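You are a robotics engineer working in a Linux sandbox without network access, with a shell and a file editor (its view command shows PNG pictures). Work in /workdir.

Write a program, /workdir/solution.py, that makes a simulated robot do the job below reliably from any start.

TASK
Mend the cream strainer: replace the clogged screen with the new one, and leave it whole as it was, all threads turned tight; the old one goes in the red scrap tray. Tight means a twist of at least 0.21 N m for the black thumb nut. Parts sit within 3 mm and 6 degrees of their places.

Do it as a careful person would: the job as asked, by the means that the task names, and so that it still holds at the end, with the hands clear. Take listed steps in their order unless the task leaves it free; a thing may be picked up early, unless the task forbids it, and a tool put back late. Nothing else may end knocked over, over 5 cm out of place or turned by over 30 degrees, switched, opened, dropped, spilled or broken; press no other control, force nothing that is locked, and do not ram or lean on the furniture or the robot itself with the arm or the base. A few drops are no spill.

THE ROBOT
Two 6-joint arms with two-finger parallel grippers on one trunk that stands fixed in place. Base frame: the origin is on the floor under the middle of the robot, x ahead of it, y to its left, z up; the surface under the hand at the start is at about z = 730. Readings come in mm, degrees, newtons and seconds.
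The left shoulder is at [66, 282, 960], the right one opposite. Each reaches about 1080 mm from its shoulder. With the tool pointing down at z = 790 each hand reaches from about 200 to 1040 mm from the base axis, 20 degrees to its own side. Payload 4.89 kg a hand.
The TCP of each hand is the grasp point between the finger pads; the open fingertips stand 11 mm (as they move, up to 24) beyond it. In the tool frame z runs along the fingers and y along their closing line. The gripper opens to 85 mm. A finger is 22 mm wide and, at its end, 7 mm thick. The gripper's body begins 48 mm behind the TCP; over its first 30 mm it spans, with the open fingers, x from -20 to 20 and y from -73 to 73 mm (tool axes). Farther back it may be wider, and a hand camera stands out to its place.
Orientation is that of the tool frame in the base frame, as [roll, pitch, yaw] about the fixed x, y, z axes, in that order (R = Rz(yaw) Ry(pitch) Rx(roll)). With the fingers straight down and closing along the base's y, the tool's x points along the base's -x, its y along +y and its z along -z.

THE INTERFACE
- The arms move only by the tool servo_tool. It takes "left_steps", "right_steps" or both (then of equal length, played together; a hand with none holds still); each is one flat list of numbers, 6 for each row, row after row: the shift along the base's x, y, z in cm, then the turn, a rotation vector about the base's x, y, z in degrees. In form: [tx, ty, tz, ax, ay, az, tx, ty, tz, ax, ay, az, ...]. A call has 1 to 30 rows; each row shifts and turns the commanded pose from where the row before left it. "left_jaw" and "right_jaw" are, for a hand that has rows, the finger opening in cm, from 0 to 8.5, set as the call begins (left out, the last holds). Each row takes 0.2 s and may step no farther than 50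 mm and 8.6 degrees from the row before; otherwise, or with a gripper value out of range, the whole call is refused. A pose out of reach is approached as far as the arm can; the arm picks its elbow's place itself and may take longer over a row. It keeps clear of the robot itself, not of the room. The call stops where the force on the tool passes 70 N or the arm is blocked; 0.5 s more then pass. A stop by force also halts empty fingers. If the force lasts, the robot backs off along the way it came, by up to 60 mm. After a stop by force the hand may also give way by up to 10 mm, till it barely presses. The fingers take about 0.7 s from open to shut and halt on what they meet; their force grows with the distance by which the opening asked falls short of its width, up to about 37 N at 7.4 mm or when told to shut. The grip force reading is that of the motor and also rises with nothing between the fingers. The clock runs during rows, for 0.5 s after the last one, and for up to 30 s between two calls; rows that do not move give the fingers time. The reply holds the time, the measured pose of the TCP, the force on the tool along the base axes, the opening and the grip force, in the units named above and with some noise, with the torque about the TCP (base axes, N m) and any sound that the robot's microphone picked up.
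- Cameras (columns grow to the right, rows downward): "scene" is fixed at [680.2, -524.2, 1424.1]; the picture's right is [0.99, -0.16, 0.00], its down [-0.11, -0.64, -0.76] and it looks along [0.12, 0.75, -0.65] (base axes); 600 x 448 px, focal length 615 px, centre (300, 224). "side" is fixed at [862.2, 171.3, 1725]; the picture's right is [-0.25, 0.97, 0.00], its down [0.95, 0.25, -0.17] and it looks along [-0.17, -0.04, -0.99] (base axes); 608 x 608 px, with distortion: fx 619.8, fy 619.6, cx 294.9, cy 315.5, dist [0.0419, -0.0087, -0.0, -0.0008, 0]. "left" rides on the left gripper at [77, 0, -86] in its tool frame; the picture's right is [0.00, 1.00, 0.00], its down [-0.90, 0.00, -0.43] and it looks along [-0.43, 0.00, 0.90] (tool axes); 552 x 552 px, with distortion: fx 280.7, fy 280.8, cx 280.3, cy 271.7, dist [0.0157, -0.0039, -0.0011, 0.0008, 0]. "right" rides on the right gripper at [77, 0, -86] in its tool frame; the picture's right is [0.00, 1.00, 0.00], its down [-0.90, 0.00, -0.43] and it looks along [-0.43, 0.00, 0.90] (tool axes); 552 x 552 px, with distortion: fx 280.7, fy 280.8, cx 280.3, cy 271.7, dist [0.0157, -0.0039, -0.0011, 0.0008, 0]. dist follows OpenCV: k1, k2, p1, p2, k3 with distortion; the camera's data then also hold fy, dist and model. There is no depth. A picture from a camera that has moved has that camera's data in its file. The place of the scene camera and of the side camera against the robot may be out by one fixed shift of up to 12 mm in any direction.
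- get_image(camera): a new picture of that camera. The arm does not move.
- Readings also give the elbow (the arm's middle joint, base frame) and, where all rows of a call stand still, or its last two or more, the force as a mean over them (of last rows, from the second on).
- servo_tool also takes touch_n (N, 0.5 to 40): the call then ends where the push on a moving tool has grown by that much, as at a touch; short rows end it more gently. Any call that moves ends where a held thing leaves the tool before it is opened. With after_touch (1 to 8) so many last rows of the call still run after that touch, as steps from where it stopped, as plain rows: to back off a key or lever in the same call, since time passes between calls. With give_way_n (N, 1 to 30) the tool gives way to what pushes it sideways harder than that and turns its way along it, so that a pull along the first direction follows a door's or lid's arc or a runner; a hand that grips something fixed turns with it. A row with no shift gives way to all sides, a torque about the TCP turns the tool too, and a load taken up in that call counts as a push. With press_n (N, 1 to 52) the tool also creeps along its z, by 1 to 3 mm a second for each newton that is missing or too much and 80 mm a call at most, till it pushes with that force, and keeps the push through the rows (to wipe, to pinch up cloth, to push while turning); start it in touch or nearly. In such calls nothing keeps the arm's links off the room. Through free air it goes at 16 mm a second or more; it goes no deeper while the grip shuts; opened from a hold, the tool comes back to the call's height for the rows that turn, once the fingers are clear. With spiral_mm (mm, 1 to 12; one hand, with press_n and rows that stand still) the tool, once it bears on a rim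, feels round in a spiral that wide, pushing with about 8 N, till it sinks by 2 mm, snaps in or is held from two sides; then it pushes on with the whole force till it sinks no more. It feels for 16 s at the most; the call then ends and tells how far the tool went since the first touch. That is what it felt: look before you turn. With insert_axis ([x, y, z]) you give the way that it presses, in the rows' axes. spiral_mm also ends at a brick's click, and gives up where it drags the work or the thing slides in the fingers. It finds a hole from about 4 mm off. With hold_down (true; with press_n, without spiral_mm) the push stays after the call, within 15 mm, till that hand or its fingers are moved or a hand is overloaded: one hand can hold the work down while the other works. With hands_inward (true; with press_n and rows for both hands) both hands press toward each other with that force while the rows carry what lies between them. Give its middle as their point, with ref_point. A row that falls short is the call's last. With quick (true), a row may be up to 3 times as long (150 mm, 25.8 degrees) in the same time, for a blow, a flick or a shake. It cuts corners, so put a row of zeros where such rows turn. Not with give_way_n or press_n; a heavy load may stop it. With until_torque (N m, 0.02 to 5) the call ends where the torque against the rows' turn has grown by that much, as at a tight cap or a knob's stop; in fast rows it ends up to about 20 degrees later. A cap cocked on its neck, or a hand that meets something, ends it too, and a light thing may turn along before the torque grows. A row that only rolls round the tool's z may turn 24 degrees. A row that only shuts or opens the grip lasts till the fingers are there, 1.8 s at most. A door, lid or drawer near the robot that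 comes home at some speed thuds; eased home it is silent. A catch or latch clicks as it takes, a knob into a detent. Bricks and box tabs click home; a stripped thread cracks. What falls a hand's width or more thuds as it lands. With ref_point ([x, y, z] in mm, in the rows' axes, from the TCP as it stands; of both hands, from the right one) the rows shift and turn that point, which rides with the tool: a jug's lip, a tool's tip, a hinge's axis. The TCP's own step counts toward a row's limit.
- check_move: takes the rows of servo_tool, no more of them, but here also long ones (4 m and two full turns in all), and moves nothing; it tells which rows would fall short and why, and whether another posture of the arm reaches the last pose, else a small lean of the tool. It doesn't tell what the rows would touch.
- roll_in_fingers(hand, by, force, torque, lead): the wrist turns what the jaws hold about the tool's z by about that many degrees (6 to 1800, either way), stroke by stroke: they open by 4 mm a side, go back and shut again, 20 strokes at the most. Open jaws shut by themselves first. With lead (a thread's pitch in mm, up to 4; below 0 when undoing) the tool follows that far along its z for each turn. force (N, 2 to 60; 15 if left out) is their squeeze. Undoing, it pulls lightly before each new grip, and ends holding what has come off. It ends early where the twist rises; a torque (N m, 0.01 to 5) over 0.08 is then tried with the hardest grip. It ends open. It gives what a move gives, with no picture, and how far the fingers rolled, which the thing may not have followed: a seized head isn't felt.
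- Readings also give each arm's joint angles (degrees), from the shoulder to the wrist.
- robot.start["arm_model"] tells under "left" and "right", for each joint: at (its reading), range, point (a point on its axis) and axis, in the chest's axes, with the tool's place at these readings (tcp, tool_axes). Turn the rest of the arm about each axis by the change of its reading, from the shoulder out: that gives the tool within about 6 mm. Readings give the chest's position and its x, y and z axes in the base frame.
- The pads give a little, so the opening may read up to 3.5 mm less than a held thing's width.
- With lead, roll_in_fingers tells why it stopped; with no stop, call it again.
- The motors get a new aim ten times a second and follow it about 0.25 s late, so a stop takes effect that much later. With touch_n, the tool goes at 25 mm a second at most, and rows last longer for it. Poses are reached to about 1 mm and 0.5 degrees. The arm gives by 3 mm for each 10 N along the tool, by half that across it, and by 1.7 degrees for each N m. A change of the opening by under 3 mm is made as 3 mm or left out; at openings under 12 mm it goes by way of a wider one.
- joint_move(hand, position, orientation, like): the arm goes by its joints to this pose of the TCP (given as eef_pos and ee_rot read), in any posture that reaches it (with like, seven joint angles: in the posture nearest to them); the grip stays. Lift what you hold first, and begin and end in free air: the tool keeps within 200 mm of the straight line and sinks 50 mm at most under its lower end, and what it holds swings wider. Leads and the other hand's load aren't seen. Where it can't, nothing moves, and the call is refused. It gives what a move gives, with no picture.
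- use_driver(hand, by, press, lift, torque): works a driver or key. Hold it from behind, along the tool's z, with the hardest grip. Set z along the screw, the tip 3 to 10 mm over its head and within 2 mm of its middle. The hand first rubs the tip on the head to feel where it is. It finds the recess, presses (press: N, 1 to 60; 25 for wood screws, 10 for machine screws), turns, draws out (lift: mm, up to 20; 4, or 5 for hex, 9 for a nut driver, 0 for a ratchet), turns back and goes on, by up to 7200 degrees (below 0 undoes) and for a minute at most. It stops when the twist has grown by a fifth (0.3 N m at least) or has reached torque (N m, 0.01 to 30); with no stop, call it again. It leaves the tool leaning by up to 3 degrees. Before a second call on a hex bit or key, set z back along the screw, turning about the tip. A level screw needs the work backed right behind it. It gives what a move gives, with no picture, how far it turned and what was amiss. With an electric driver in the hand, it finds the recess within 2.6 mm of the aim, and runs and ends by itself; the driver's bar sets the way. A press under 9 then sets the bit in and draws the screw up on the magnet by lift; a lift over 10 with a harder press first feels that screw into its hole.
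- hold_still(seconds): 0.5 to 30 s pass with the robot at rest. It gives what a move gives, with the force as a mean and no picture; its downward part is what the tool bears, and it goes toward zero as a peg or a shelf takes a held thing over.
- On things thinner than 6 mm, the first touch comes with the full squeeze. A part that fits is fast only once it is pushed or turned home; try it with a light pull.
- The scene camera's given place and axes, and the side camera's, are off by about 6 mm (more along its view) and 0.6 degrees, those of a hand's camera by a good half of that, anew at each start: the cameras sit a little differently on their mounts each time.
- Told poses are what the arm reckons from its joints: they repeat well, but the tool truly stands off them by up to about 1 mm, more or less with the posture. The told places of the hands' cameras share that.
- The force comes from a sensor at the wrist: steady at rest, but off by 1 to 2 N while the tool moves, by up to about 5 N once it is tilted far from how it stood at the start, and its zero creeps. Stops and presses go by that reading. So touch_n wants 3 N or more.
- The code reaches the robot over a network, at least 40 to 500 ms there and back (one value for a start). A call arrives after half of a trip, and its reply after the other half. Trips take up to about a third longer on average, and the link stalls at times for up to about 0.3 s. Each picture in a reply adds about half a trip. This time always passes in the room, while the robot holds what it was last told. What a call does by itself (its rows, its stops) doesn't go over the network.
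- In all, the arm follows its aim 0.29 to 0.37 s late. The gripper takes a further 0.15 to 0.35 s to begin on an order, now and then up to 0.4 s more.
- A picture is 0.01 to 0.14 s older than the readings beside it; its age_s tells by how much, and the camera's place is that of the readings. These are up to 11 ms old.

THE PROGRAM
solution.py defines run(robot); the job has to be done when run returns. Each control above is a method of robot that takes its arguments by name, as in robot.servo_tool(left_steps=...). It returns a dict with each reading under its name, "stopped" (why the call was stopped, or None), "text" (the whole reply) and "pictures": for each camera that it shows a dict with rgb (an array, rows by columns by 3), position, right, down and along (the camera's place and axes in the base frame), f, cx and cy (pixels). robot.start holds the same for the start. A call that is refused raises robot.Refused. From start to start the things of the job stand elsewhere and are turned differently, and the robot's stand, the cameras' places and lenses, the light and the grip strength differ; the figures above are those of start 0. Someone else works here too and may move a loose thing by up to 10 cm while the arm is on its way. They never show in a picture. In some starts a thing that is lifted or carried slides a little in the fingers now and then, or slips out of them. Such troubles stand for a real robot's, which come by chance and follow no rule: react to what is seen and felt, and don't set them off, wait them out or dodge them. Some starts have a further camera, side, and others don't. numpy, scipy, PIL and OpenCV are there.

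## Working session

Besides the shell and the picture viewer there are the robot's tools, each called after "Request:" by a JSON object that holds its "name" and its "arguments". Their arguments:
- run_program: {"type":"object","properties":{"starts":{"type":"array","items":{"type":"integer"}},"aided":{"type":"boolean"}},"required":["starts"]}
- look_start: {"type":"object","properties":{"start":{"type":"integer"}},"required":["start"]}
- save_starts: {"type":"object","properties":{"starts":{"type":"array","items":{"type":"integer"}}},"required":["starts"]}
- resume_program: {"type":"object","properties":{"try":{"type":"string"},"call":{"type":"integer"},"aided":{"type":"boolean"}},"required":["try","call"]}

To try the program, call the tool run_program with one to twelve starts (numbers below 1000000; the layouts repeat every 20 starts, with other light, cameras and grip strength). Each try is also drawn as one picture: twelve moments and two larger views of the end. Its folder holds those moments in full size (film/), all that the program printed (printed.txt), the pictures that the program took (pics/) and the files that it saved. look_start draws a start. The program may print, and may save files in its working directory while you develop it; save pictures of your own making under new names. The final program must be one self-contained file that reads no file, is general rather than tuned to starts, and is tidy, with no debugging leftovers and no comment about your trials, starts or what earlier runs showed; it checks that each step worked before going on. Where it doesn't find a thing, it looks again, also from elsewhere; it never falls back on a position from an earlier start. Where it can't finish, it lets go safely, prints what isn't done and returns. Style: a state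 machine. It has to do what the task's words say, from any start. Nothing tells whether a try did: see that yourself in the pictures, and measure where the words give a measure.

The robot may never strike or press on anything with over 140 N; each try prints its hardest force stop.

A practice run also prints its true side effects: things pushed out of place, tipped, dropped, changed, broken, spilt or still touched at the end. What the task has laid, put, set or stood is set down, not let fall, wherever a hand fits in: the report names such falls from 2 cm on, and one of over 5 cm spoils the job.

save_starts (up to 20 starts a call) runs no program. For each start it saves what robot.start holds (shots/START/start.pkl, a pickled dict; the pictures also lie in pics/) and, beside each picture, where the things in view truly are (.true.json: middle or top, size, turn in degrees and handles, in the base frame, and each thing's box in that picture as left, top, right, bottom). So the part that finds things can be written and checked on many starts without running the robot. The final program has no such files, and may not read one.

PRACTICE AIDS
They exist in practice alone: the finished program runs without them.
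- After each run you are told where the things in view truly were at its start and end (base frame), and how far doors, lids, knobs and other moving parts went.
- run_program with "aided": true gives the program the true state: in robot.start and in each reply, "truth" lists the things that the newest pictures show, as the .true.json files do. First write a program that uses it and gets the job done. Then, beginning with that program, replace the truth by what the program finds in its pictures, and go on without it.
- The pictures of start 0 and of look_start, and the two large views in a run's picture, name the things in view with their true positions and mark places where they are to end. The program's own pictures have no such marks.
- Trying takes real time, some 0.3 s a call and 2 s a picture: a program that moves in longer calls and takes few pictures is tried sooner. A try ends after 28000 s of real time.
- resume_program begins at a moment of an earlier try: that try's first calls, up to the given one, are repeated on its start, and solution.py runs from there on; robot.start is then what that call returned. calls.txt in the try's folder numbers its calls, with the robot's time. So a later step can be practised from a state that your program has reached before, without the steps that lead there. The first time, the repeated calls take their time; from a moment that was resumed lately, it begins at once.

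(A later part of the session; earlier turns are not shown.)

```bash
cd /workdir && cat src/60_handling.py src/70_job.py
```

```text
# ---------------------------------------------------------------- handling things

NUDGES = ((0, 0), (1.2, 0), (-1.2, 0), (0, 1.2), (0, -1.2), (2.4, 0), (-2.4, 0))      # tool axes
BITE = 14              # how far the fingertips go past the middle of a fallen part
MOST_LEAN = 45
MOST_STROKES = 14
STROKE = 2 * ROLL_LIMIT
STROKE_LEAD = PITCH * STROKE / 360
SEATING_TORQUE = 0.1
TIGHT_TORQUE = 0.26    # borne at rest; 0.21 counts as tight
MOST_TORQUE = 0.7


class Handler(Workplace):
    """Taking, carrying, setting down, fitting and screwing."""

    def crowding(self, tool, opening, part):
        """How close the hand and its load come to other things when lowered to this pose."""
        hand = self.hand
        points = tool(gripper_points(opening))
        if (abs(hand.twist(tool)) > MOST_TWIST or hand.spare_reach(tool) < 0 or points[:, 2].min() < self.z + 0.5):
            return math.inf
        if hand.load:
            points = np.vstack([points, (tool * hand.in_hand)(part.shape.corners)])
        points = np.vstack([points + UP * rise for rise in (0, 25, 50)])
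        gaps = [other.shape.distance(other.pose.inverse()(points)) for other in self.others(part)]
        gaps = np.min(gaps + [self.bench.distance(points)], axis=0)
        return np.exp(-gaps / 5).sum() + 0.002 * abs(hand.twist(tool) - hand.twist(hand.pose))

    def roomiest(self, choices, part):
        """Of (tool pose, width) pairs, the one that leaves the most room."""
        costs = [self.crowding(tool, wide_for(width), part) for tool, width in choices]
        if not np.isfinite(min(costs, default=math.inf)):
            raise Setback(f"the {self.hand.side} hand has no way to the {part.name}'s place")
        return choices[int(np.argmin(costs))]

    def side_grasp(self, part, height, width, yaw, lean=0):
        """A grasp on the axis of a fallen part, as deep as what it lies on allows."""
        R, point = pointing_down(yaw, lean), part.pose(UP * height)
        floor = max(part.corners[:, 2].min(), self.z) + 2
        bite = min(BITE, (point[2] - floor - 11 * abs(R[2, 0])) / -R[2, 2])
        return Pose(R, point + R[:, 2] * (bite - fingertip(width))), width

    def grasps(self, part):
        """The (tool pose, width) pairs that take a part from straight above."""
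        pose = part.pose
        if pose.tilt < 6 or pose.tilt > 174:
            yaws = np.arange(0, 360, 15) if part.is_round else pose.yaw + np.array([0, 180])
        else:
            yaws = heading(pose.axis) + np.array([0, 180])
        if pose.tilt < 6:
            return [(Pose(pointing_down(yaw), pose(UP * part.hold)), part.width) for yaw in yaws]
        grasps = [self.side_grasp(part, *waist, yaw) for waist in self.upper_waists(part) for yaw in yaws]
        if abs(pose.tilt - 90) < 6:
            grasps += [self.side_grasp(part, part.shape.height / 2, part.shape.height, yaw + 90) for yaw in yaws]
        return grasps

    @staticmethod
    def upper_waists(part):
        heights = [part.pose(UP * height)[2] for height, _ in part.waists]
        return [waist for waist, height in zip(part.waists, heights) if height > max(heights) - 3]

    def approach(self, part, grasp, width):
        """Bring the open fingers round a part, checking its place on the way down."""
        hand, relative = self.hand, part.pose.inverse() * grasp
        over = UP * (part.corners[:, 2].max() + 8 - grasp(gripper_points(wide_for(width)))[:, 2].min())
        self.travel(grasp.shifted(over), wide_for(width))
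        if hand.pose.t[2] > (grasp.t + over)[2] + 30:
            self.confirm(part)
        hand.move((part.pose * relative).shifted(over), 15)
        self.confirm(part)
        if apart(hand.pose.t, (part.pose * relative).t) > 2:
            hand.move((part.pose * relative).shifted(over))
        if hand.move(part.pose * relative, 4, touch_n=5):
            raise Setback(f"the fingers met something on their way to the {part.name}", part)
        self.confirm(part)
        hand.settle(part.pose * relative)

    def take(self, part, grasp=None):
        """Grip a part and lift it free."""
        hand = self.hand
        tool, width = grasp or self.roomiest(self.grasps(part), part)
        self.approach(part, tool, width)
        if part in self.nuts and apart(part.pose.t, self.seat(part).t) < 5:
            self.unscrew(part)
        else:
            hand.grip(part, width)
        hand.sight_load(self.others())
        rise = max(self.z + part.entry - part.pose.t[2], 0) if self.on_strainer(part) else 0
        if hand.feel(UP * (rise + 6), 4, 12):
            hand.release()
            raise Setback(f"the {part.name} is stuck", part)

    def hand_for(self, *places):
        """A hand that reaches all of these places, else one that reaches the first."""
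        for wanted in (places, places[:1]):
            for hand in self.hands:
                if all(hand.reaches(place, self.z + CARRY) for place in wanted):
                    return hand
        return min(self.hands, key=lambda hand: apart(hand.base, places[0]))

    def fetch(self, part, destination, upright=True):
        """Get a part into a hand that reaches its destination, standing it up first if need be."""
        for _ in range(6):
            self.use(self.hand_for(part.middle, destination))
            arrives = self.hand is self.hand_for(destination) or self.hand.reaches(destination, self.z + CARRY)
            if arrives and upright and part.pose.tilt > 6:
                self.tip_up(part)
                continue
            self.take(part)
            if arrives:
                return
            self.park()
        raise Setback(f"the {part.name} couldn't be got into a fit grip", part)

    def free_spots(self, part, radius):
        """Places on the bench for a part, best first: roomy, near the strainer and in both hands' reach."""
        room = np.minimum(self.bench.room, self.bench.distance_to(self.others(part)))[::3, ::3].ravel()
        places = self.bench.grid[::3, ::3].reshape(-1, 3)
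        merit = np.minimum(room - radius, 45) - 0.1 * apart(places, self.body.middle)
        for index in np.argsort(-merit):
            if room[index] > radius and all(hand.reaches(places[index], self.z + CARRY) for hand in self.hands):
                yield places[index]

    def placing(self, place, level):
        """The roomiest tool pose that rests the load at a place."""
        hand, part = self.hand, self.hand.load
        R = rotation(UP * part.pose.yaw) if part.pose.tilt < 25 else part.pose.R
        poses = [part.shape.resting(rotation(UP * turn) @ R, place, level) for turn in range(0, 360, 15)]
        return self.roomiest([(pose * hand.in_hand.inverse(), round(hand.held_width)) for pose in poses], part)[0]

    def lower(self, target):
        """Lower the load until it rests, and let go."""
        hand, part = self.hand, self.hand.load
        if hand.pose.t[2] > target.t[2] + 45:
            hand.move(target.shifted(UP * 40), 15)
        if not hand.move(target.shifted(UP * 5), 4, touch_n=5) and not hand.feel(-UP * 15):
            raise Setback(f"the {part.name} found nothing to rest on")
        if hand.pose.t[2] > target.t[2] + 15:
            raise Setback(f"the {part.name} met something on its way down")
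        hand.release()
        part.pose = target * hand.in_hand

    def park(self):
        """Set the load down on a free part of the bench."""
        part = self.hand.load
        radius = 0.8 * apart(part.corners, part.middle).max()
        place = next(self.free_spots(part, radius), None)
        if place is None:
            raise Setback(f"there is no room for the {part.name}")
        target = self.placing(place, self.z)
        self.travel(target)
        self.lower(target)

    def tippings(self, part):
        """(cost, grasp, width, lean at the end) for the ways to tip a part toward upright where it lies."""
        pose, hand = part.pose, self.hand
        across = heading(part.middle - hand.base) + 90
        rising = across if pose.tilt > 174 else heading(pose.axis)
        if abs(wrap(rising - across, 180)) > 25:
            return []
        turn, ways = min(pose.tilt, 2 * MOST_LEAN), []
        waist = max(self.upper_waists(part))
        for yaw, sense in ((rising, 1), (rising + 180, -1)):
            first = sense * min(MOST_LEAN, turn / 2 + 5)
            grasp, width = self.side_grasp(part, *waist, yaw, first)
            R = pointing_down(yaw, first - sense * turn) @ grasp.R.T @ pose.R
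            end = part.shape.resting(R, part.middle, self.z) * pose.inverse() * grasp
            end = end.shifted(UP * max(self.z + 1 - end(gripper_points(width))[:, 2].min(), 0))
            cost = sum(self.crowding(tool, wide_for(width), part) for tool in (grasp, end))
            ways.append((cost + 0.5 * (sense < 0) * (pose.tilt < 174), (grasp, width), end))
        return ways

    def tip_up(self, part):
        """Bring a fallen part one step nearer to standing: tip it where there is room, else lay it there."""
        hand = self.hand
        cost, grasp, end = min(self.tippings(part), key=lambda way: way[0], default=(math.inf, None, None))
        if cost < part.tolerated:
            self.take(part, grasp)
            hand.move(hand.pose.shifted(UP * 35), 10)
            hand.move(end.shifted(UP * 35), 10)
            self.lower(end)
            self.look_again(part)
        else:
            self.take(part)
            target = self.tipping_place(part)
            self.travel(target)
            self.lower(target)
            self.look_again(part)

    def look_again(self, part):
        """See how a part has come to rest."""
        place = part.middle
        pose = self.pick_out(part, self.look_round(place, LOW), place, 60)
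        if pose is None:
            raise Setback(f"the {part.name} didn't stay where it was put", part)
        part.pose = pose

    def tipping_place(self, part):
        """The tool pose that lays the load where it can best be tipped."""
        hand, held, best = self.hand, part.pose, (math.inf, None)
        hand.load, places = None, []
        for place in self.free_spots(part, 70):
            if all(apart(place, other) > 40 for other in places):
                places.append(place)
            if len(places) == 12:
                break
        for place, side in itertools.product(places, (-90, 90)):
            turn = heading(place - hand.base) + side - heading(held.axis)
            part.pose = part.shape.resting(rotation(UP * turn) @ held.R, place, self.z)
            tool = part.pose * hand.in_hand.inverse()
            cost = min(way[0] for way in self.tippings(part)) + self.crowding(tool, 85, part)
            best = min(best, (cost, tool), key=lambda entry: entry[0])
        hand.load, part.pose = part, held
        if best[1] is None:
            raise Setback(f"there is no room to stand the {part.name} up")
        part.tolerated = best[0] + 3
        return best[1]

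    def over_seat(self, part):
        """Carry the load to above its seat."""
        hand, seat = self.hand, self.seat(part)
        turns = range(0, 360, 15) if part.is_round else (0, 180)
        tools = [seat.nudged((0, 0, 0, 0, 0, turn)) * hand.in_hand.inverse() for turn in turns]
        if not part.is_round and abs(hand.twist(tools[0])) < MOST_TWIST:
            tools = tools[:1]
        self.travel(self.roomiest([(tool, part.width) for tool in tools], part)[0])

    def insert(self, part, home):
        """Lower the load into or onto its seat until its foot is at the height home."""
        hand, seat = self.hand, self.seat(part)
        yaw = part.pose.yaw if part.is_round else seat.yaw + 180 * round(wrap(part.pose.yaw - seat.yaw) / 180)
        ready = Pose.upright(*seat.t[:2], self.z + part.entry + 5, yaw)
        hand.move(ready.shifted(UP * 5) * hand.in_hand.inverse(), 10)
        for nudge in NUDGES:
            hand.sight_load(self.others())
            hand.settle(ready.shifted(hand.pose.R @ (*nudge, 0)) * hand.in_hand.inverse())
            start = hand.pose
            touched = hand.feel(-UP * (part.entry + 10 - home), 2.5 if part.entry - home > 30 else 1.5)
            if touched and part.pose.t[2] < self.z + home + 3:
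                return
            hand.move(start, 5)
        raise Setback(f"the {part.name} won't go home")

    def fit(self, part):
        """Fetch a part, put it in its place in the strainer and see that it is there."""
        self.fetch(part, self.seat(part).t)
        self.over_seat(part)
        self.insert(part, part.seat[2])
        self.hand.release()
        part.pose = Pose.upright(*self.seat(part).t, part.pose.yaw)
        self.confirm(part)

    def regrip(self, nut, sense):
        """Take a nut on its stud afresh, with the wrist ready for a stroke."""
        hand, seat = self.hand, self.seat(nut)
        height = np.clip(nut.pose.t[2], seat.t[2], self.z + THREAD_START)
        if hand.load:
            hand.release()
        hand.wind_up(sense)
        nut.pose = seat.at_height(height)
        target = Pose(pointing_down(tool_yaw(hand.pose)), nut.pose(UP * nut.hold))
        if np.linalg.norm(target.t - hand.pose.t) > 0.9 or angle_between(target.axis, hand.pose.axis) > 0.9:
            hand.move(target)
        hand.grip(nut, nut.width)

    def holds_fast(self):
        """Whether the gripped nut resists a light pull. If it doesn't, the pull has lifted it."""
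        return self.hand.feel(UP * 11, 1, 6)

    def unscrew(self, nut):
        """Undo a nut until a light pull lifts it."""
        for _ in range(MOST_STROKES):
            self.regrip(nut, 1)
            risen = nut.pose.shifted(UP * STROKE_LEAD)
            self.hand.spin(STROKE)
            if not self.holds_fast():
                return
            nut.pose = risen
        self.hand.release()
        raise Setback(f"the {nut.name} won't come off", nut)

    def screw_on(self, nut):
        """Start a nut on its thread and run it down until it meets the cover."""
        hand = self.hand
        self.fetch(nut, self.seat(nut).t)
        self.over_seat(nut)
        hand.wind_up(-1)
        self.insert(nut, THREAD_START)
        threaded = False
        for count in range(MOST_STROKES):
            sunk = nut.pose.shifted(-UP * STROKE_LEAD)
            if not threaded:
                hand.play([np.r_[-UP * 1.5, 0, 0, 0]])
            if hand.spin(-STROKE, until_torque=SEATING_TORQUE) and count > 3:
                hand.release()
                nut.pose = self.seat(nut)
                return
            threaded = threaded or self.holds_fast()
            if threaded:
                nut.pose = sunk
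            elif count > 1 or not hand.feel(-UP * 18):
                raise Setback(f"the {nut.name} didn't take its thread")
            self.regrip(nut, -1)
        hand.release()
        raise Setback(f"the {nut.name} doesn't come down on the cover", nut)

    def tighten(self, nut):
        """Turn a nut slowly until, twice running, it goes on bearing the torque."""
        hand, borne = self.hand, 0
        self.approach(nut, Pose(pointing_down(0), nut.pose(UP * nut.hold)), nut.width)
        hand.wind_up(-1)
        for _ in range(MOST_STROKES):
            unloaded = hand.read("moment")[2]
            hand.grip(nut, nut.width)
            limited = hand.spin(-30, 1.5, until_torque=MOST_TORQUE)
            borne = borne + 1 if limited or hand.read("moment")[2] - unloaded > TIGHT_TORQUE else 0
            if not borne:
                hand.spin(-200, until_torque=SEATING_TORQUE)
            hand.release()
            nut.pose = self.seat(nut)
            if borne == 2:
                return
            if not borne:
                hand.wind_up(-1)
        raise Setback(f"the {nut.name} won't turn tight", nut)

# ---------------------------------------------------------------- the job

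LOOKOUTS = ((660, 60), (660, -60), (620, 200), (620, -200), (520, 0), (760, 0))
MOST_SETBACKS = 5      # in one state


class State(Enum):
    FIND_STRAINER = "find the strainer"
    SURVEY = "calibrate the cameras and survey the bench"
    FIND_SPARES = "find the scrap tray and the new screen"
    UNDO_NUTS = "undo the thumb nuts"
    TAKE_OFF_COVER = "take off the cover"
    TAKE_OUT_RETAINER = "take out the retainer"
    SCRAP_OLD_SCREEN = "put the clogged screen in the scrap tray"
    FIT_NEW_SCREEN = "fit the new screen"
    FIT_RETAINER = "fit the retainer"
    FIT_COVER = "fit the cover"
    FIT_NUTS = "screw on the thumb nuts"
    TIGHTEN_NUTS = "tighten the thumb nuts"
    INSPECT = "inspect the work"
    RECOVER = "recover from a setback"
    GIVE_UP = "give up"
    DONE = "done"


STEPS = list(State)[:list(State).index(State.RECOVER)]


class Job(Handler):
    """The state machine. Each state is the method of its name; it returns the next state or raises Setback."""

    def __init__(self, robot):
        super().__init__(robot)
        self.step = STEPS[0]       # the step that is under way, also while recovering
        self.setbacks = dict.fromkeys(STEPS, 0)
        self.lost = []
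        self.survey_views = []
        self.run_down = set()

    def run(self):
        state = self.step
        while state is not State.DONE:
            if state in STEPS:
                self.step = state
            try:
                state = getattr(self, state.name.lower())()
            except (Setback, self.robot.Refused) as setback:
                state = self.note(setback)

    def note(self, setback):
        print(f"Setback in '{self.step.value}': {setback}")
        lost = getattr(setback, "lost", None)
        if lost and lost not in self.lost:
            self.lost.append(lost)
        self.setbacks[self.step] += 1
        return State.RECOVER if self.setbacks[self.step] <= MOST_SETBACKS else State.GIVE_UP

    def find_strainer(self):
        self.use(self.hands[1])
        whole, views = Thing("strainer", WHOLE_STRAINER, bar=0.55), []
        for place in LOOKOUTS:
            views.append(self.look_from(place, HIGH + 30, 0))
            pose = len(views) > 1 and self.pick_out(whole, views[-2:], np.array(place), 450)
            if pose:
                self.place_strainer(pose.at_height(self.z))
                return State.SURVEY
        raise Setback("the strainer is nowhere to be seen")

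    def survey(self):
        views = []
        for hand in reversed(self.hands):
            self.use(hand)
            views = self.calibrate(gauge_height=not views) + views
        self.survey_views = views
        return State.FIND_SPARES

    def find_spares(self):
        self.bench = Bench(self.survey_views, self.body.pose, self.others())
        for thing in (self.tray, self.new_screen):
            thing.pose = self.pick_out(thing, self.survey_views[:3], self.body.middle, 350)
            if not thing.pose:
                self.search(thing)
        self.bench = Bench(self.survey_views, self.body.pose, self.others())
        return State.UNDO_NUTS

    def put_aside(self, part):
        if self.on_strainer(part):
            self.fetch(part, self.body.middle, upright=False)
            self.park()

    def undo_nuts(self):
        for nut in self.nuts:
            self.put_aside(nut)
        return State.TAKE_OFF_COVER

    def take_off_cover(self):
        self.put_aside(self.cover)
        return State.TAKE_OUT_RETAINER

    def take_out_retainer(self):
        self.put_aside(self.retainer)
        return State.SCRAP_OLD_SCREEN

    def scrap_old_screen(self):
        self.put_in_tray(self.old_screen)
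        return State.FIT_NEW_SCREEN

    def put_in_tray(self, part):
        self.fetch(part, self.tray.middle, upright=False)
        for height in (CARRY, 60, 0):
            target = self.placing(self.tray.middle, self.z + TRAY_FLOOR)
            if height == CARRY:
                self.travel(target)
            elif height:
                self.hand.move(target.shifted(UP * height), 15)
            else:
                self.lower(target)
            self.confirm(self.tray)
        self.check_tray(part)

    def check_tray(self, part):
        view = self.look_from(self.tray.middle, LOW, 0)
        self.confirm(self.tray, view)
        self.confirm(part, view)
        if not self.in_tray(part):
            raise Setback(f"the {part.name} isn't in the tray", part)

    def fit_new_screen(self):
        self.fit(self.new_screen)
        return State.FIT_RETAINER

    def fit_retainer(self):
        self.fit(self.retainer)
        return State.FIT_COVER

    def fit_cover(self):
        self.fit(self.cover)
        return State.FIT_NUTS

    def fit_nuts(self):
        for nut in self.nuts:
            if nut not in self.run_down:
                self.screw_on(nut)
                self.run_down.add(nut)
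        return State.TIGHTEN_NUTS

    def tighten_nuts(self):
        for nut in reversed(self.nuts):
            self.tighten(nut)
        return State.INSPECT

    def inspect(self):
        if not self.in_tray(self.old_screen):
            self.put_in_tray(self.old_screen)
        views = self.look_round(self.body.middle, LOW)
        for part in (self.cover, *self.nuts):
            others = self.others(part)
            pose = refine(part.shape, self.seat(part), views, (1, 1, 4, 0, 0, 1), FAR_SPANS, others)
            if agreement(part.shape, pose, views, others) < part.bar or pose.t[2] > self.seat(part).t[2] + 2.5:
                raise Setback(f"the {part.name} doesn't sit as it should")
        self.check_tray(self.old_screen)
        self.travel(self.hand.rest)
        print("The strainer is mended, and the clogged screen is in the scrap tray.")
        return State.DONE

    def recover(self):
        while self.lost:
            self.search(self.lost[0])
            self.lost.pop(0)
        if self.hand.load:
            self.park()
        return self.step

    def give_up(self):
        for action in (self.let_go, lambda: self.travel(self.hand.rest)):
            try:
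                action()
            except (Setback, self.robot.Refused) as setback:
                print(f"While giving up: {setback}")
        print("Not done:", "; ".join(step.value for step in STEPS[STEPS.index(self.step):]))
        return State.DONE

    def let_go(self):
        if self.hand.load:
            self.park()


def run(robot):
    Job(robot).run()
```

```bash
cd /workdir && cat dev_shim.py dv.py sm.sh t4.py && ls runs && ls runs/010_start12 | head -100 | tr '\n' ' '
```

```text
# ======== dev shim (practice only) ========
import pickle as _pk, time as _time, traceback as _tb
_TN = {'first thumb nut': 'black thumb nut', 'second thumb nut': 'black thumb nut', 'cover': 'strainer cover', 'retainer': 'screen retainer',
       'new screen': 'new screen', 'clogged screen': 'clogged screen', 'scrap tray': 'red scrap tray', 'strainer': 'strainer cover'}
class _D: log = None; n = 0; truth = None; job = None; t = 0
def _log(*a): print(f'{_D.t:6.1f}', *a, file=_D.log, flush=True)
def _r(v, k=1): return np.round(np.asarray(v, float), k).tolist()
def _true(thing, pose=None):
    pose = pose or thing.pose
    ts = [t for t in _D.truth or [] if t['name'] == _TN[thing.name]]
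    if not ts or pose is None: return ''
    m = pose(thing.shape.middle); t = min(ts, key=lambda t: np.linalg.norm(np.array(t['centre']) - m))
    return f"ERR {_r(m - t['centre'])} tilt {pose.tilt:.0f}/{t['tilt']} yaw {wrap(pose.yaw):.1f}/{t['yaw']}"
class _Robot:
    def __init__(s, r): s._r = r; s.start = r.start; s.Refused = r.Refused; s.calls = 0
    def __getattr__(s, name):
        f = getattr(s._r, name)
        def g(**k):
            r = f(**k); s.calls += 1; _D.t = r.get('t', _D.t)
            if name == 'get_image':
                tr = r.get('truth'); _D.truth = tr['things'] if isinstance(tr, dict) else tr; _D.pic = r['pictures'][k['camera']]
            elif name == 'servo_tool':
                h = 'left' if 'left_steps' in k else 'right'; st = np.reshape(k[h + '_steps'], (-1, 6))
                snd = [l for l in r['text'].split('\n') if 'sound' in l.lower() or 'heard' in l.lower()]
                _log(' ', s.calls, h[0], len(st), _r(st.sum(0) * (10, 10, 10, 1, 1, 1)), {a: b for a, b in k.items() if 'steps' not in a} or '', '->', r[h + '_eef_pos'], r[h + '_ee_rot'], 'F', r[h + '_force'], 'Mz', r[h + '_moment'][2],
                     'o', r[h + '_opening'], 'j7', r[h + '_joint angles'][-1], (r['stopped'] or '')[11:70], snd or '')
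            return r
        return g
def _wrap(cls, name, after=None, before=None):
    f = getattr(cls, name)
    def g(self, *a, **k):
        if before: before(self, *a, **k)
        r = f(self, *a, **k)
        if after: after(self, r, *a, **k)
        return r
    setattr(cls, name, g)
def _looked(hand, view, *a, **k):
    p = dict(_D.pic); p['rgb'] = cv2.imencode('.png', p['rgb'])[1]; J = _D.job
    _pk.dump(dict(pic=p, truth=_D.truth, hand=hand.side, opening=hand.opening, tool=(view.tool.R, view.tool.t), mount=(hand.mount.R, hand.mount.t), colour=view.bench_colour,
                  load=hand.load and hand.load.name, things={t.name: (t.pose.R, t.pose.t) for t in J.things if t.pose}), open(f'v{_D.n:03d}.pkl', 'wb'))
    view.n = _D.n; _D.n += 1
_wrap(Hand, 'look', _looked)
_agreement = agreement
_D.scores = []
def agreement(*a, **k):
    s = _agreement(*a, **k); _D.scores.append(round(float(s), 2)); return s
def _clear(*a, **k): _D.scores = []
_wrap(Workplace, 'confirm', lambda s, r, thing, *a: _log('CONFIRM', _D.n - 1, thing.name, _D.scores, _true(thing)), _clear)
_wrap(Workplace, 'pick_out', lambda s, r, thing, views, *a: _log('PICK', [v.n for v in views], thing.name, sorted(_D.scores)[::-1][:5], r and _r(r(thing.shape.middle)), r and _true(thing, r)), _clear)
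_wrap(Workplace, 'calibrate', lambda s, r, *a, **k: _log('CALIB', s.hand.side, _D.scores, _r(s.body.pose.t, 2), round(s.body.pose.yaw, 2), 'mount', _r(s.hand.mount.t - s.hand.told_mount.t), _true(s.cover)), _clear)
_wrap(Hand, 'sight_load', lambda s, r, *a: _log('SIGHT', _D.n - 1, s.load.name, _D.scores, 'in_hand', _r(s.in_hand.t), _true(s.load)), _clear)
_wrap(Job, 'note', None, lambda s, e: _log('SETBACK', e, _D.scores[-2:], 'view', _D.n - 1, getattr(e, 'lost', None) and _true(e.lost)))
_wrap(Handler, 'insert', lambda s, r, part, home: _log('HOME', part.name, _r(part.pose.t[2] - s.z - home)))
_wrap(Handler, 'lower', lambda s, r, target: _log('DOWN', _r(s.hand.pose.t - target.t)))
def _spun(hand, r, angle, step=22, **k):
    if step < 2 or (r and 'until_torque' in k):
        hand.robot.get_image(camera=hand.side); _log('TWIST', 'slow' if step < 2 else 'fast', r, 'Mz', hand.read('moment')[2], 'grip', hand.read('finger_force'), _true(hand.load)[-6:])
_wrap(Hand, 'spin', _spun)
for _s in State:
    if _s is not State.DONE: _wrap(Job, _s.name.lower(), None, lambda s, _n=_s.name: _log('STATE', _n))
def run(robot):
    _D.log = open('log.txt', 'w'); _D.job = Job(_Robot(robot)); t0 = _time.time()
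    try: DEV(_D.job) if 'DEV' in globals() else _D.job.run()
    except Exception: print(_tb.format_exc()[-900:])
    print('sim', _D.t, 'real', round(_time.time() - t0), 'pics', _D.n)

import pickle,cv2,numpy as np,glob
def load(f):
    d=pickle.load(open(f,'rb')); p=d['pic']
    if p['rgb'].ndim<3: p['rgb']=cv2.imdecode(p['rgb'],1)
    return d
def sheet(ims,cols,out='tmp/a.png'):
    ims=list(ims)
    while len(ims)%cols: ims.append(np.zeros_like(ims[0]))
    cv2.imwrite(out,np.vstack([np.hstack(ims[i:i+cols]) for i in range(0,len(ims),cols)])[:,:,::-1])
import sol
from sol import *
def told_mount(d):
    tool=Pose(Rotation.from_euler('xyz',d['rot'],degrees=True).as_matrix(),d['pos'])
    return tool.inverse()*told_camera(d['pic'])
def avg_mount(ds):
    ms=[told_mount(d) for d in ds]
    return Pose(Rotation.from_matrix([m.R for m in ms]).mean().as_matrix(),np.median([m.t for m in ms],0))
def mkview(d,told,mount=None,col=None):
    return View(d['pic'],told_camera(d['pic'])*told.inverse(),mount or told,d['opening'],col)
def overlay(v,items,sc=3,crop=None,mask=True,size=None):
    im=(255*(v.rgb/255)**.75).astype('uint8')
    im=cv2.resize(im,None,fx=sc,fy=sc,interpolation=cv2.INTER_CUBIC)
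    if mask:
        cs,_=cv2.findContours(cv2.resize(v.open,None,fx=sc,fy=sc,interpolation=cv2.INTER_NEAREST),cv2.RETR_LIST,cv2.CHAIN_APPROX_SIMPLE); cv2.drawContours(im,cs,-1,(0,120,255),1)
    for sh,p in items:
        P,_=sh.edges(p.inverse()(v.camera.t))
        for u in (v.project(p(P))+.5)*sc-.5: cv2.circle(im,(int(round(u[0])),int(round(u[1]))),1 if sc>1.6 else 0,(0,255,0),-1)
    if size is not None:
        c=np.clip(v.project(items[0][1](items[0][0].middle)),size/2,552-size/2).astype(int); crop=(c[0]-size//2,c[1]-size//2,c[0]+size//2,c[1]+size//2)
    if crop: im=im[int(crop[1]*sc):int(crop[1]*sc)+int((crop[3]-crop[1])*sc),int(crop[0]*sc):int(crop[0]*sc)+int((crop[2]-crop[0])*sc)]
    return im
#!/bin/bash
# short summary of dev logs
for d in "$@"; do echo "== $d"; python3 - $d/log.txt <<'P'
import sys,re
L=open(sys.argv[1]).read().split('\n'); lo={}
for l in L:
    m=re.search(r'(CONFIRM|SIGHT) (\d+) (.*?) \[(.*?)\].*?(?:ERR \[(.*?)\]|$)',l)
    if m and m[4]:
        s=max(map(float,m[4].split(','))); k=m[3].split()[-1] if 'screen' not in m[3] else m[3].split()[0]; lo[k]=min(lo.get(k,1),s)
        e=list(map(float,m[5].split(','))) if m[5] else [0,0,0]
        if (max(abs(e[0]),abs(e[1]))>1.3 or abs(e[2])>2) and 'tray' not in l: print(l[:170])
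    elif re.search('SETBACK|PICK|RECOVER|GIVE|TWIST|sound|CALIB',l): print(l[:170])
print('lowest',lo,'HOME',[l.split()[-1] for l in L if 'HOME' in l],'inserts',sum('SIGHT' in l for l in L)-10)
P
done
from dv import *
import time
class Th:
    def __init__(s,shape,pose): s.shape,s.pose=shape,pose
NAME={'black thumb nut':NUT,'strainer cover':COVER,'screen retainer':RETAINER,'new screen':NEW_SCREEN,'clogged screen':OLD_SCREEN,'red scrap tray':TRAY}
def best(shape,views,ors,level,near,radius,others=(),K=6):
    c=stand_outs(shape,views[0],ors,level,np.array(near),radius)
    keep=[]
    for m,p in c:
        if all(np.linalg.norm(p(shape.middle)-q(shape.middle))>12 or angle_between(p.axis,q.axis)>25 for _,q in keep): keep.append((m,p))
        if len(keep)>=K: break
    out=[]
    for m,p in keep:
        p=refine(shape,p,views,[5,5,0,0,0,5],others=others); out.append((agreement(shape,p,views,others),m,p))
    return sorted(out,key=lambda e:-e[0])
yaws=lambda st,n=180:[rotation(UP*a) for a in np.arange(0,n,st)]
if __name__=='__main__':
  for s in range(6):
    d=load(f'runs/007_start{s}/v000_survey.pkl'); v=mkview(d,told_mount(d)); T={t['name']:t for t in d['truth']}
    for nm,sh,ors in (('strainer cover',CLOSED,yaws(6)),('red scrap tray',TRAY,yaws(6)),('new screen',NEW_SCREEN,[np.eye(3)])):
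        t0=time.time(); o=best(sh,[v],ors,730,(680,20),450)
        print(s,nm,f'{time.time()-t0:.1f}s','err',(o[0][2].t[:2]-T[nm]['centre'][:2]).round(1),round(wrap(o[0][2].yaw-T[nm]['yaw'],180),1),[(round(a,2),round(float(m),2),int(np.linalg.norm(p.t[:2]-T[nm]['centre'][:2]))) for a,m,p in o[:4]])
002_start12
003_start12
004_start12
005_start12
006_start12
007_start0
007_start1
007_start2
007_start3
007_start4
007_start5
008_start21
009_start3
010_start0
010_start1
010_start12
010_start2
calls.txt film film.png log.txt pics printed.txt solution.py v000.pkl v001.pkl v002.pkl v003.pkl v004.pkl v005.pkl v006.pkl v007.pkl v008.pkl v009.pkl v010.pkl v011.pkl v012.pkl v013.pkl v014.pkl v015.pkl v016.pkl v017.pkl v018.pkl v019.pkl v020.pkl v021.pkl v022.pkl v023.pkl v024.pkl v025.pkl v026.pkl v027.pkl v028.pkl v029.pkl v030.pkl v031.pkl v032.pkl v033.pkl v034.pkl v035.pkl v036.pkl v037.pkl v038.pkl v039.pkl v040.pkl v041.pkl v042.pkl v043.pkl v044.pkl v045.pkl v046.pkl v047.pkl v048.pkl v049.pkl v050.pkl v051.pkl v052.pkl v053.pkl v054.pkl v055.pkl v056.pkl v057.pkl v058.pkl v059.pkl v060.pkl v061.pkl v062.pkl v063.pkl v064.pkl v065.pkl v066.pkl v067.pkl v068.pkl v069.pkl v070.pkl v071.pkl v072.pkl v073.pkl v074.pkl v075.pkl v076.pkl v077.pkl v078.pkl v079.pkl v080.pkl v081.pkl v082.pkl v083.pkl v084.pkl v085.pkl v086.pkl v087.pkl v088.pkl v089.pkl v090.pkl v091.pkl v092.pkl 
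```

```bash
cd /workdir && ./sm.sh runs/010_start12 | head -70
```

```text
== runs/010_start12
   7.2 PICK [0, 1] strainer [0.76, 0.31, 0.29, 0.26, 0.25] [650.6, 7.4, 790.0] ERR [0.6, 2.4, -35.0] tilt 0/0 yaw 89.9/-90.0
  56.2 CALIB right [0.81, 0.83] [650.24, 3.98, 729.27] 90.21 mount [0.8, -1.8, 0.3] ERR [0.2, -1.0, -0.7] tilt 0/0 yaw 90.2/-90.0
  82.5 CALIB left [0.87, 0.88] [649.81, 4.62, 729.27] 89.81 mount [-0.9, 1.0, -4.7] ERR [-0.2, -0.4, -0.7] tilt 0/0 yaw 89.8/-90.0
  82.5 PICK [8, 9, 10] scrap tray [0.65, 0.53, 0.5, 0.43, 0.36] [707.9, -195.0, 744.3] ERR [-2.1, -0.0, -0.7] tilt 0/0 yaw 90.1/-90.0
  82.5 PICK [8, 9, 10] new screen [0.73, 0.48, 0.47, 0.47, 0.44] [563.2, 176.4, 764.3] ERR [0.2, 0.4, -0.7] tilt 0/0 yaw 1.3/-166.0
 451.8 SIGHT 37 new screen [0.62, 0.85] in_hand [4.4, -0.2, 84.0] ERR [-0.4, 2.8, 1.3] tilt 2/0 yaw -59.9/134.0
 457.1 SIGHT 38 new screen [0.69, 0.69] in_hand [6.7, -0.1, 82.8] ERR [-0.2, 4.5, 1.9] tilt 1/2 yaw -60.0/134.0
 461.3 SIGHT 39 new screen [0.67, 0.67] in_hand [8.9, -0.5, 81.4] ERR [-0.1, 6.2, 3.7] tilt 1/3 yaw -59.9/134.0
 467.8 SIGHT 40 new screen [0.6, 0.65] in_hand [15.5, -0.9, 79.6] ERR [-1.2, 9.4, 4.4] tilt 5/4 yaw -60.0/133.0
 474.3 SIGHT 41 new screen [0.55, 0.61] in_hand [20.1, -1.8, 76.1] ERR [-0.9, 13.7, 6.8] tilt 2/9 yaw -60.2/134.0
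 480.6 SIGHT 42 new screen [0.43, 0.58] in_hand [26.3, -0.6, 72.1] ERR [0.5, 17.3, 8.0] tilt 3/10 yaw -60.0/134.0
 487.2 SIGHT 43 new screen [0.29, 0.52] in_hand [32.1, -1.2, 67.7] ERR [-0.2, 18.9, 4.6] tilt 6/9 yaw -59.9/134.0
 493.8 SETBACK the new screen won't go home [0.29, 0.52] view 43 None
 493.8 STATE RECOVER
 506.9 SETBACK the new screen isn't where it was [0.08, 0.1] view 44 ERR [0.8, 28.6, -0.7] tilt 0/0 yaw -60.0/134.0
 506.9 STATE RECOVER
 516.5 PICK [45, 46, 47] new screen [0.73, 0.73, 0.72, 0.59, 0.54] [642.7, 47.7, 739.1] ERR [89.7, -21.3, -25.9] tilt 82/0 yaw 91.1/134.0
 554.6 PICK [48, 49, 50] new screen [0.56, 0.56, 0.52, 0.51, 0.48] [625.7, 31.0, 742.9] ERR [72.7, -38.0, -22.1] tilt 94/0 yaw 0.1/134.0
 566.4 CONFIRM 51 new screen [0.56, 0.56] ERR [74.4, -38.2, -22.1] tilt 94/0 yaw -1.0/134.0
 569.5 SETBACK the new screen isn't where it was [0.37, 0.35] view 52 ERR [74.4, -38.2, -22.1] tilt 94/0 yaw -1.0/134.0
 569.5 STATE RECOVER
 581.5 PICK [53, 54, 55] new screen [0.72, 0.53, 0.52, 0.44, 0.44] [553.2, 69.3, 764.3] ERR [0.2, 0.3, -0.7] tilt 0/0 yaw -4.2/134.0
 618.2 PICK [56, 57, 58] new screen [0.86, 0.31, 0.29, 0.27, 0.21] [553.1, 69.1, 764.3] ERR [0.1, 0.1, -0.7] tilt 0/0 yaw 1.1/134.0
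 820.2 TWIST fast True Mz -0.2 grip 45.4 /120.0
 937.9 TWIST fast True Mz -0.2 grip 45.6 0/-5.0
 961.8 TWIST slow False Mz 0.3 grip 46.6 /-20.0
 971.3 TWIST slow False Mz 0.28 grip 46.6 /-21.0
 992.3 TWIST slow False Mz 0.31 grip 46.8 /109.0
1002.0 TWIST slow False Mz 0.31 grip 47.1 /107.0
lowest {'nut': 0.78, 'cover': 0.82, 'retainer': 0.49, 'clogged': 0.58, 'tray': 0.61, 'new': 0.52} HOME ['-0.1', '0.2', '0.2', '0.4', '0.5'] inserts 13
```

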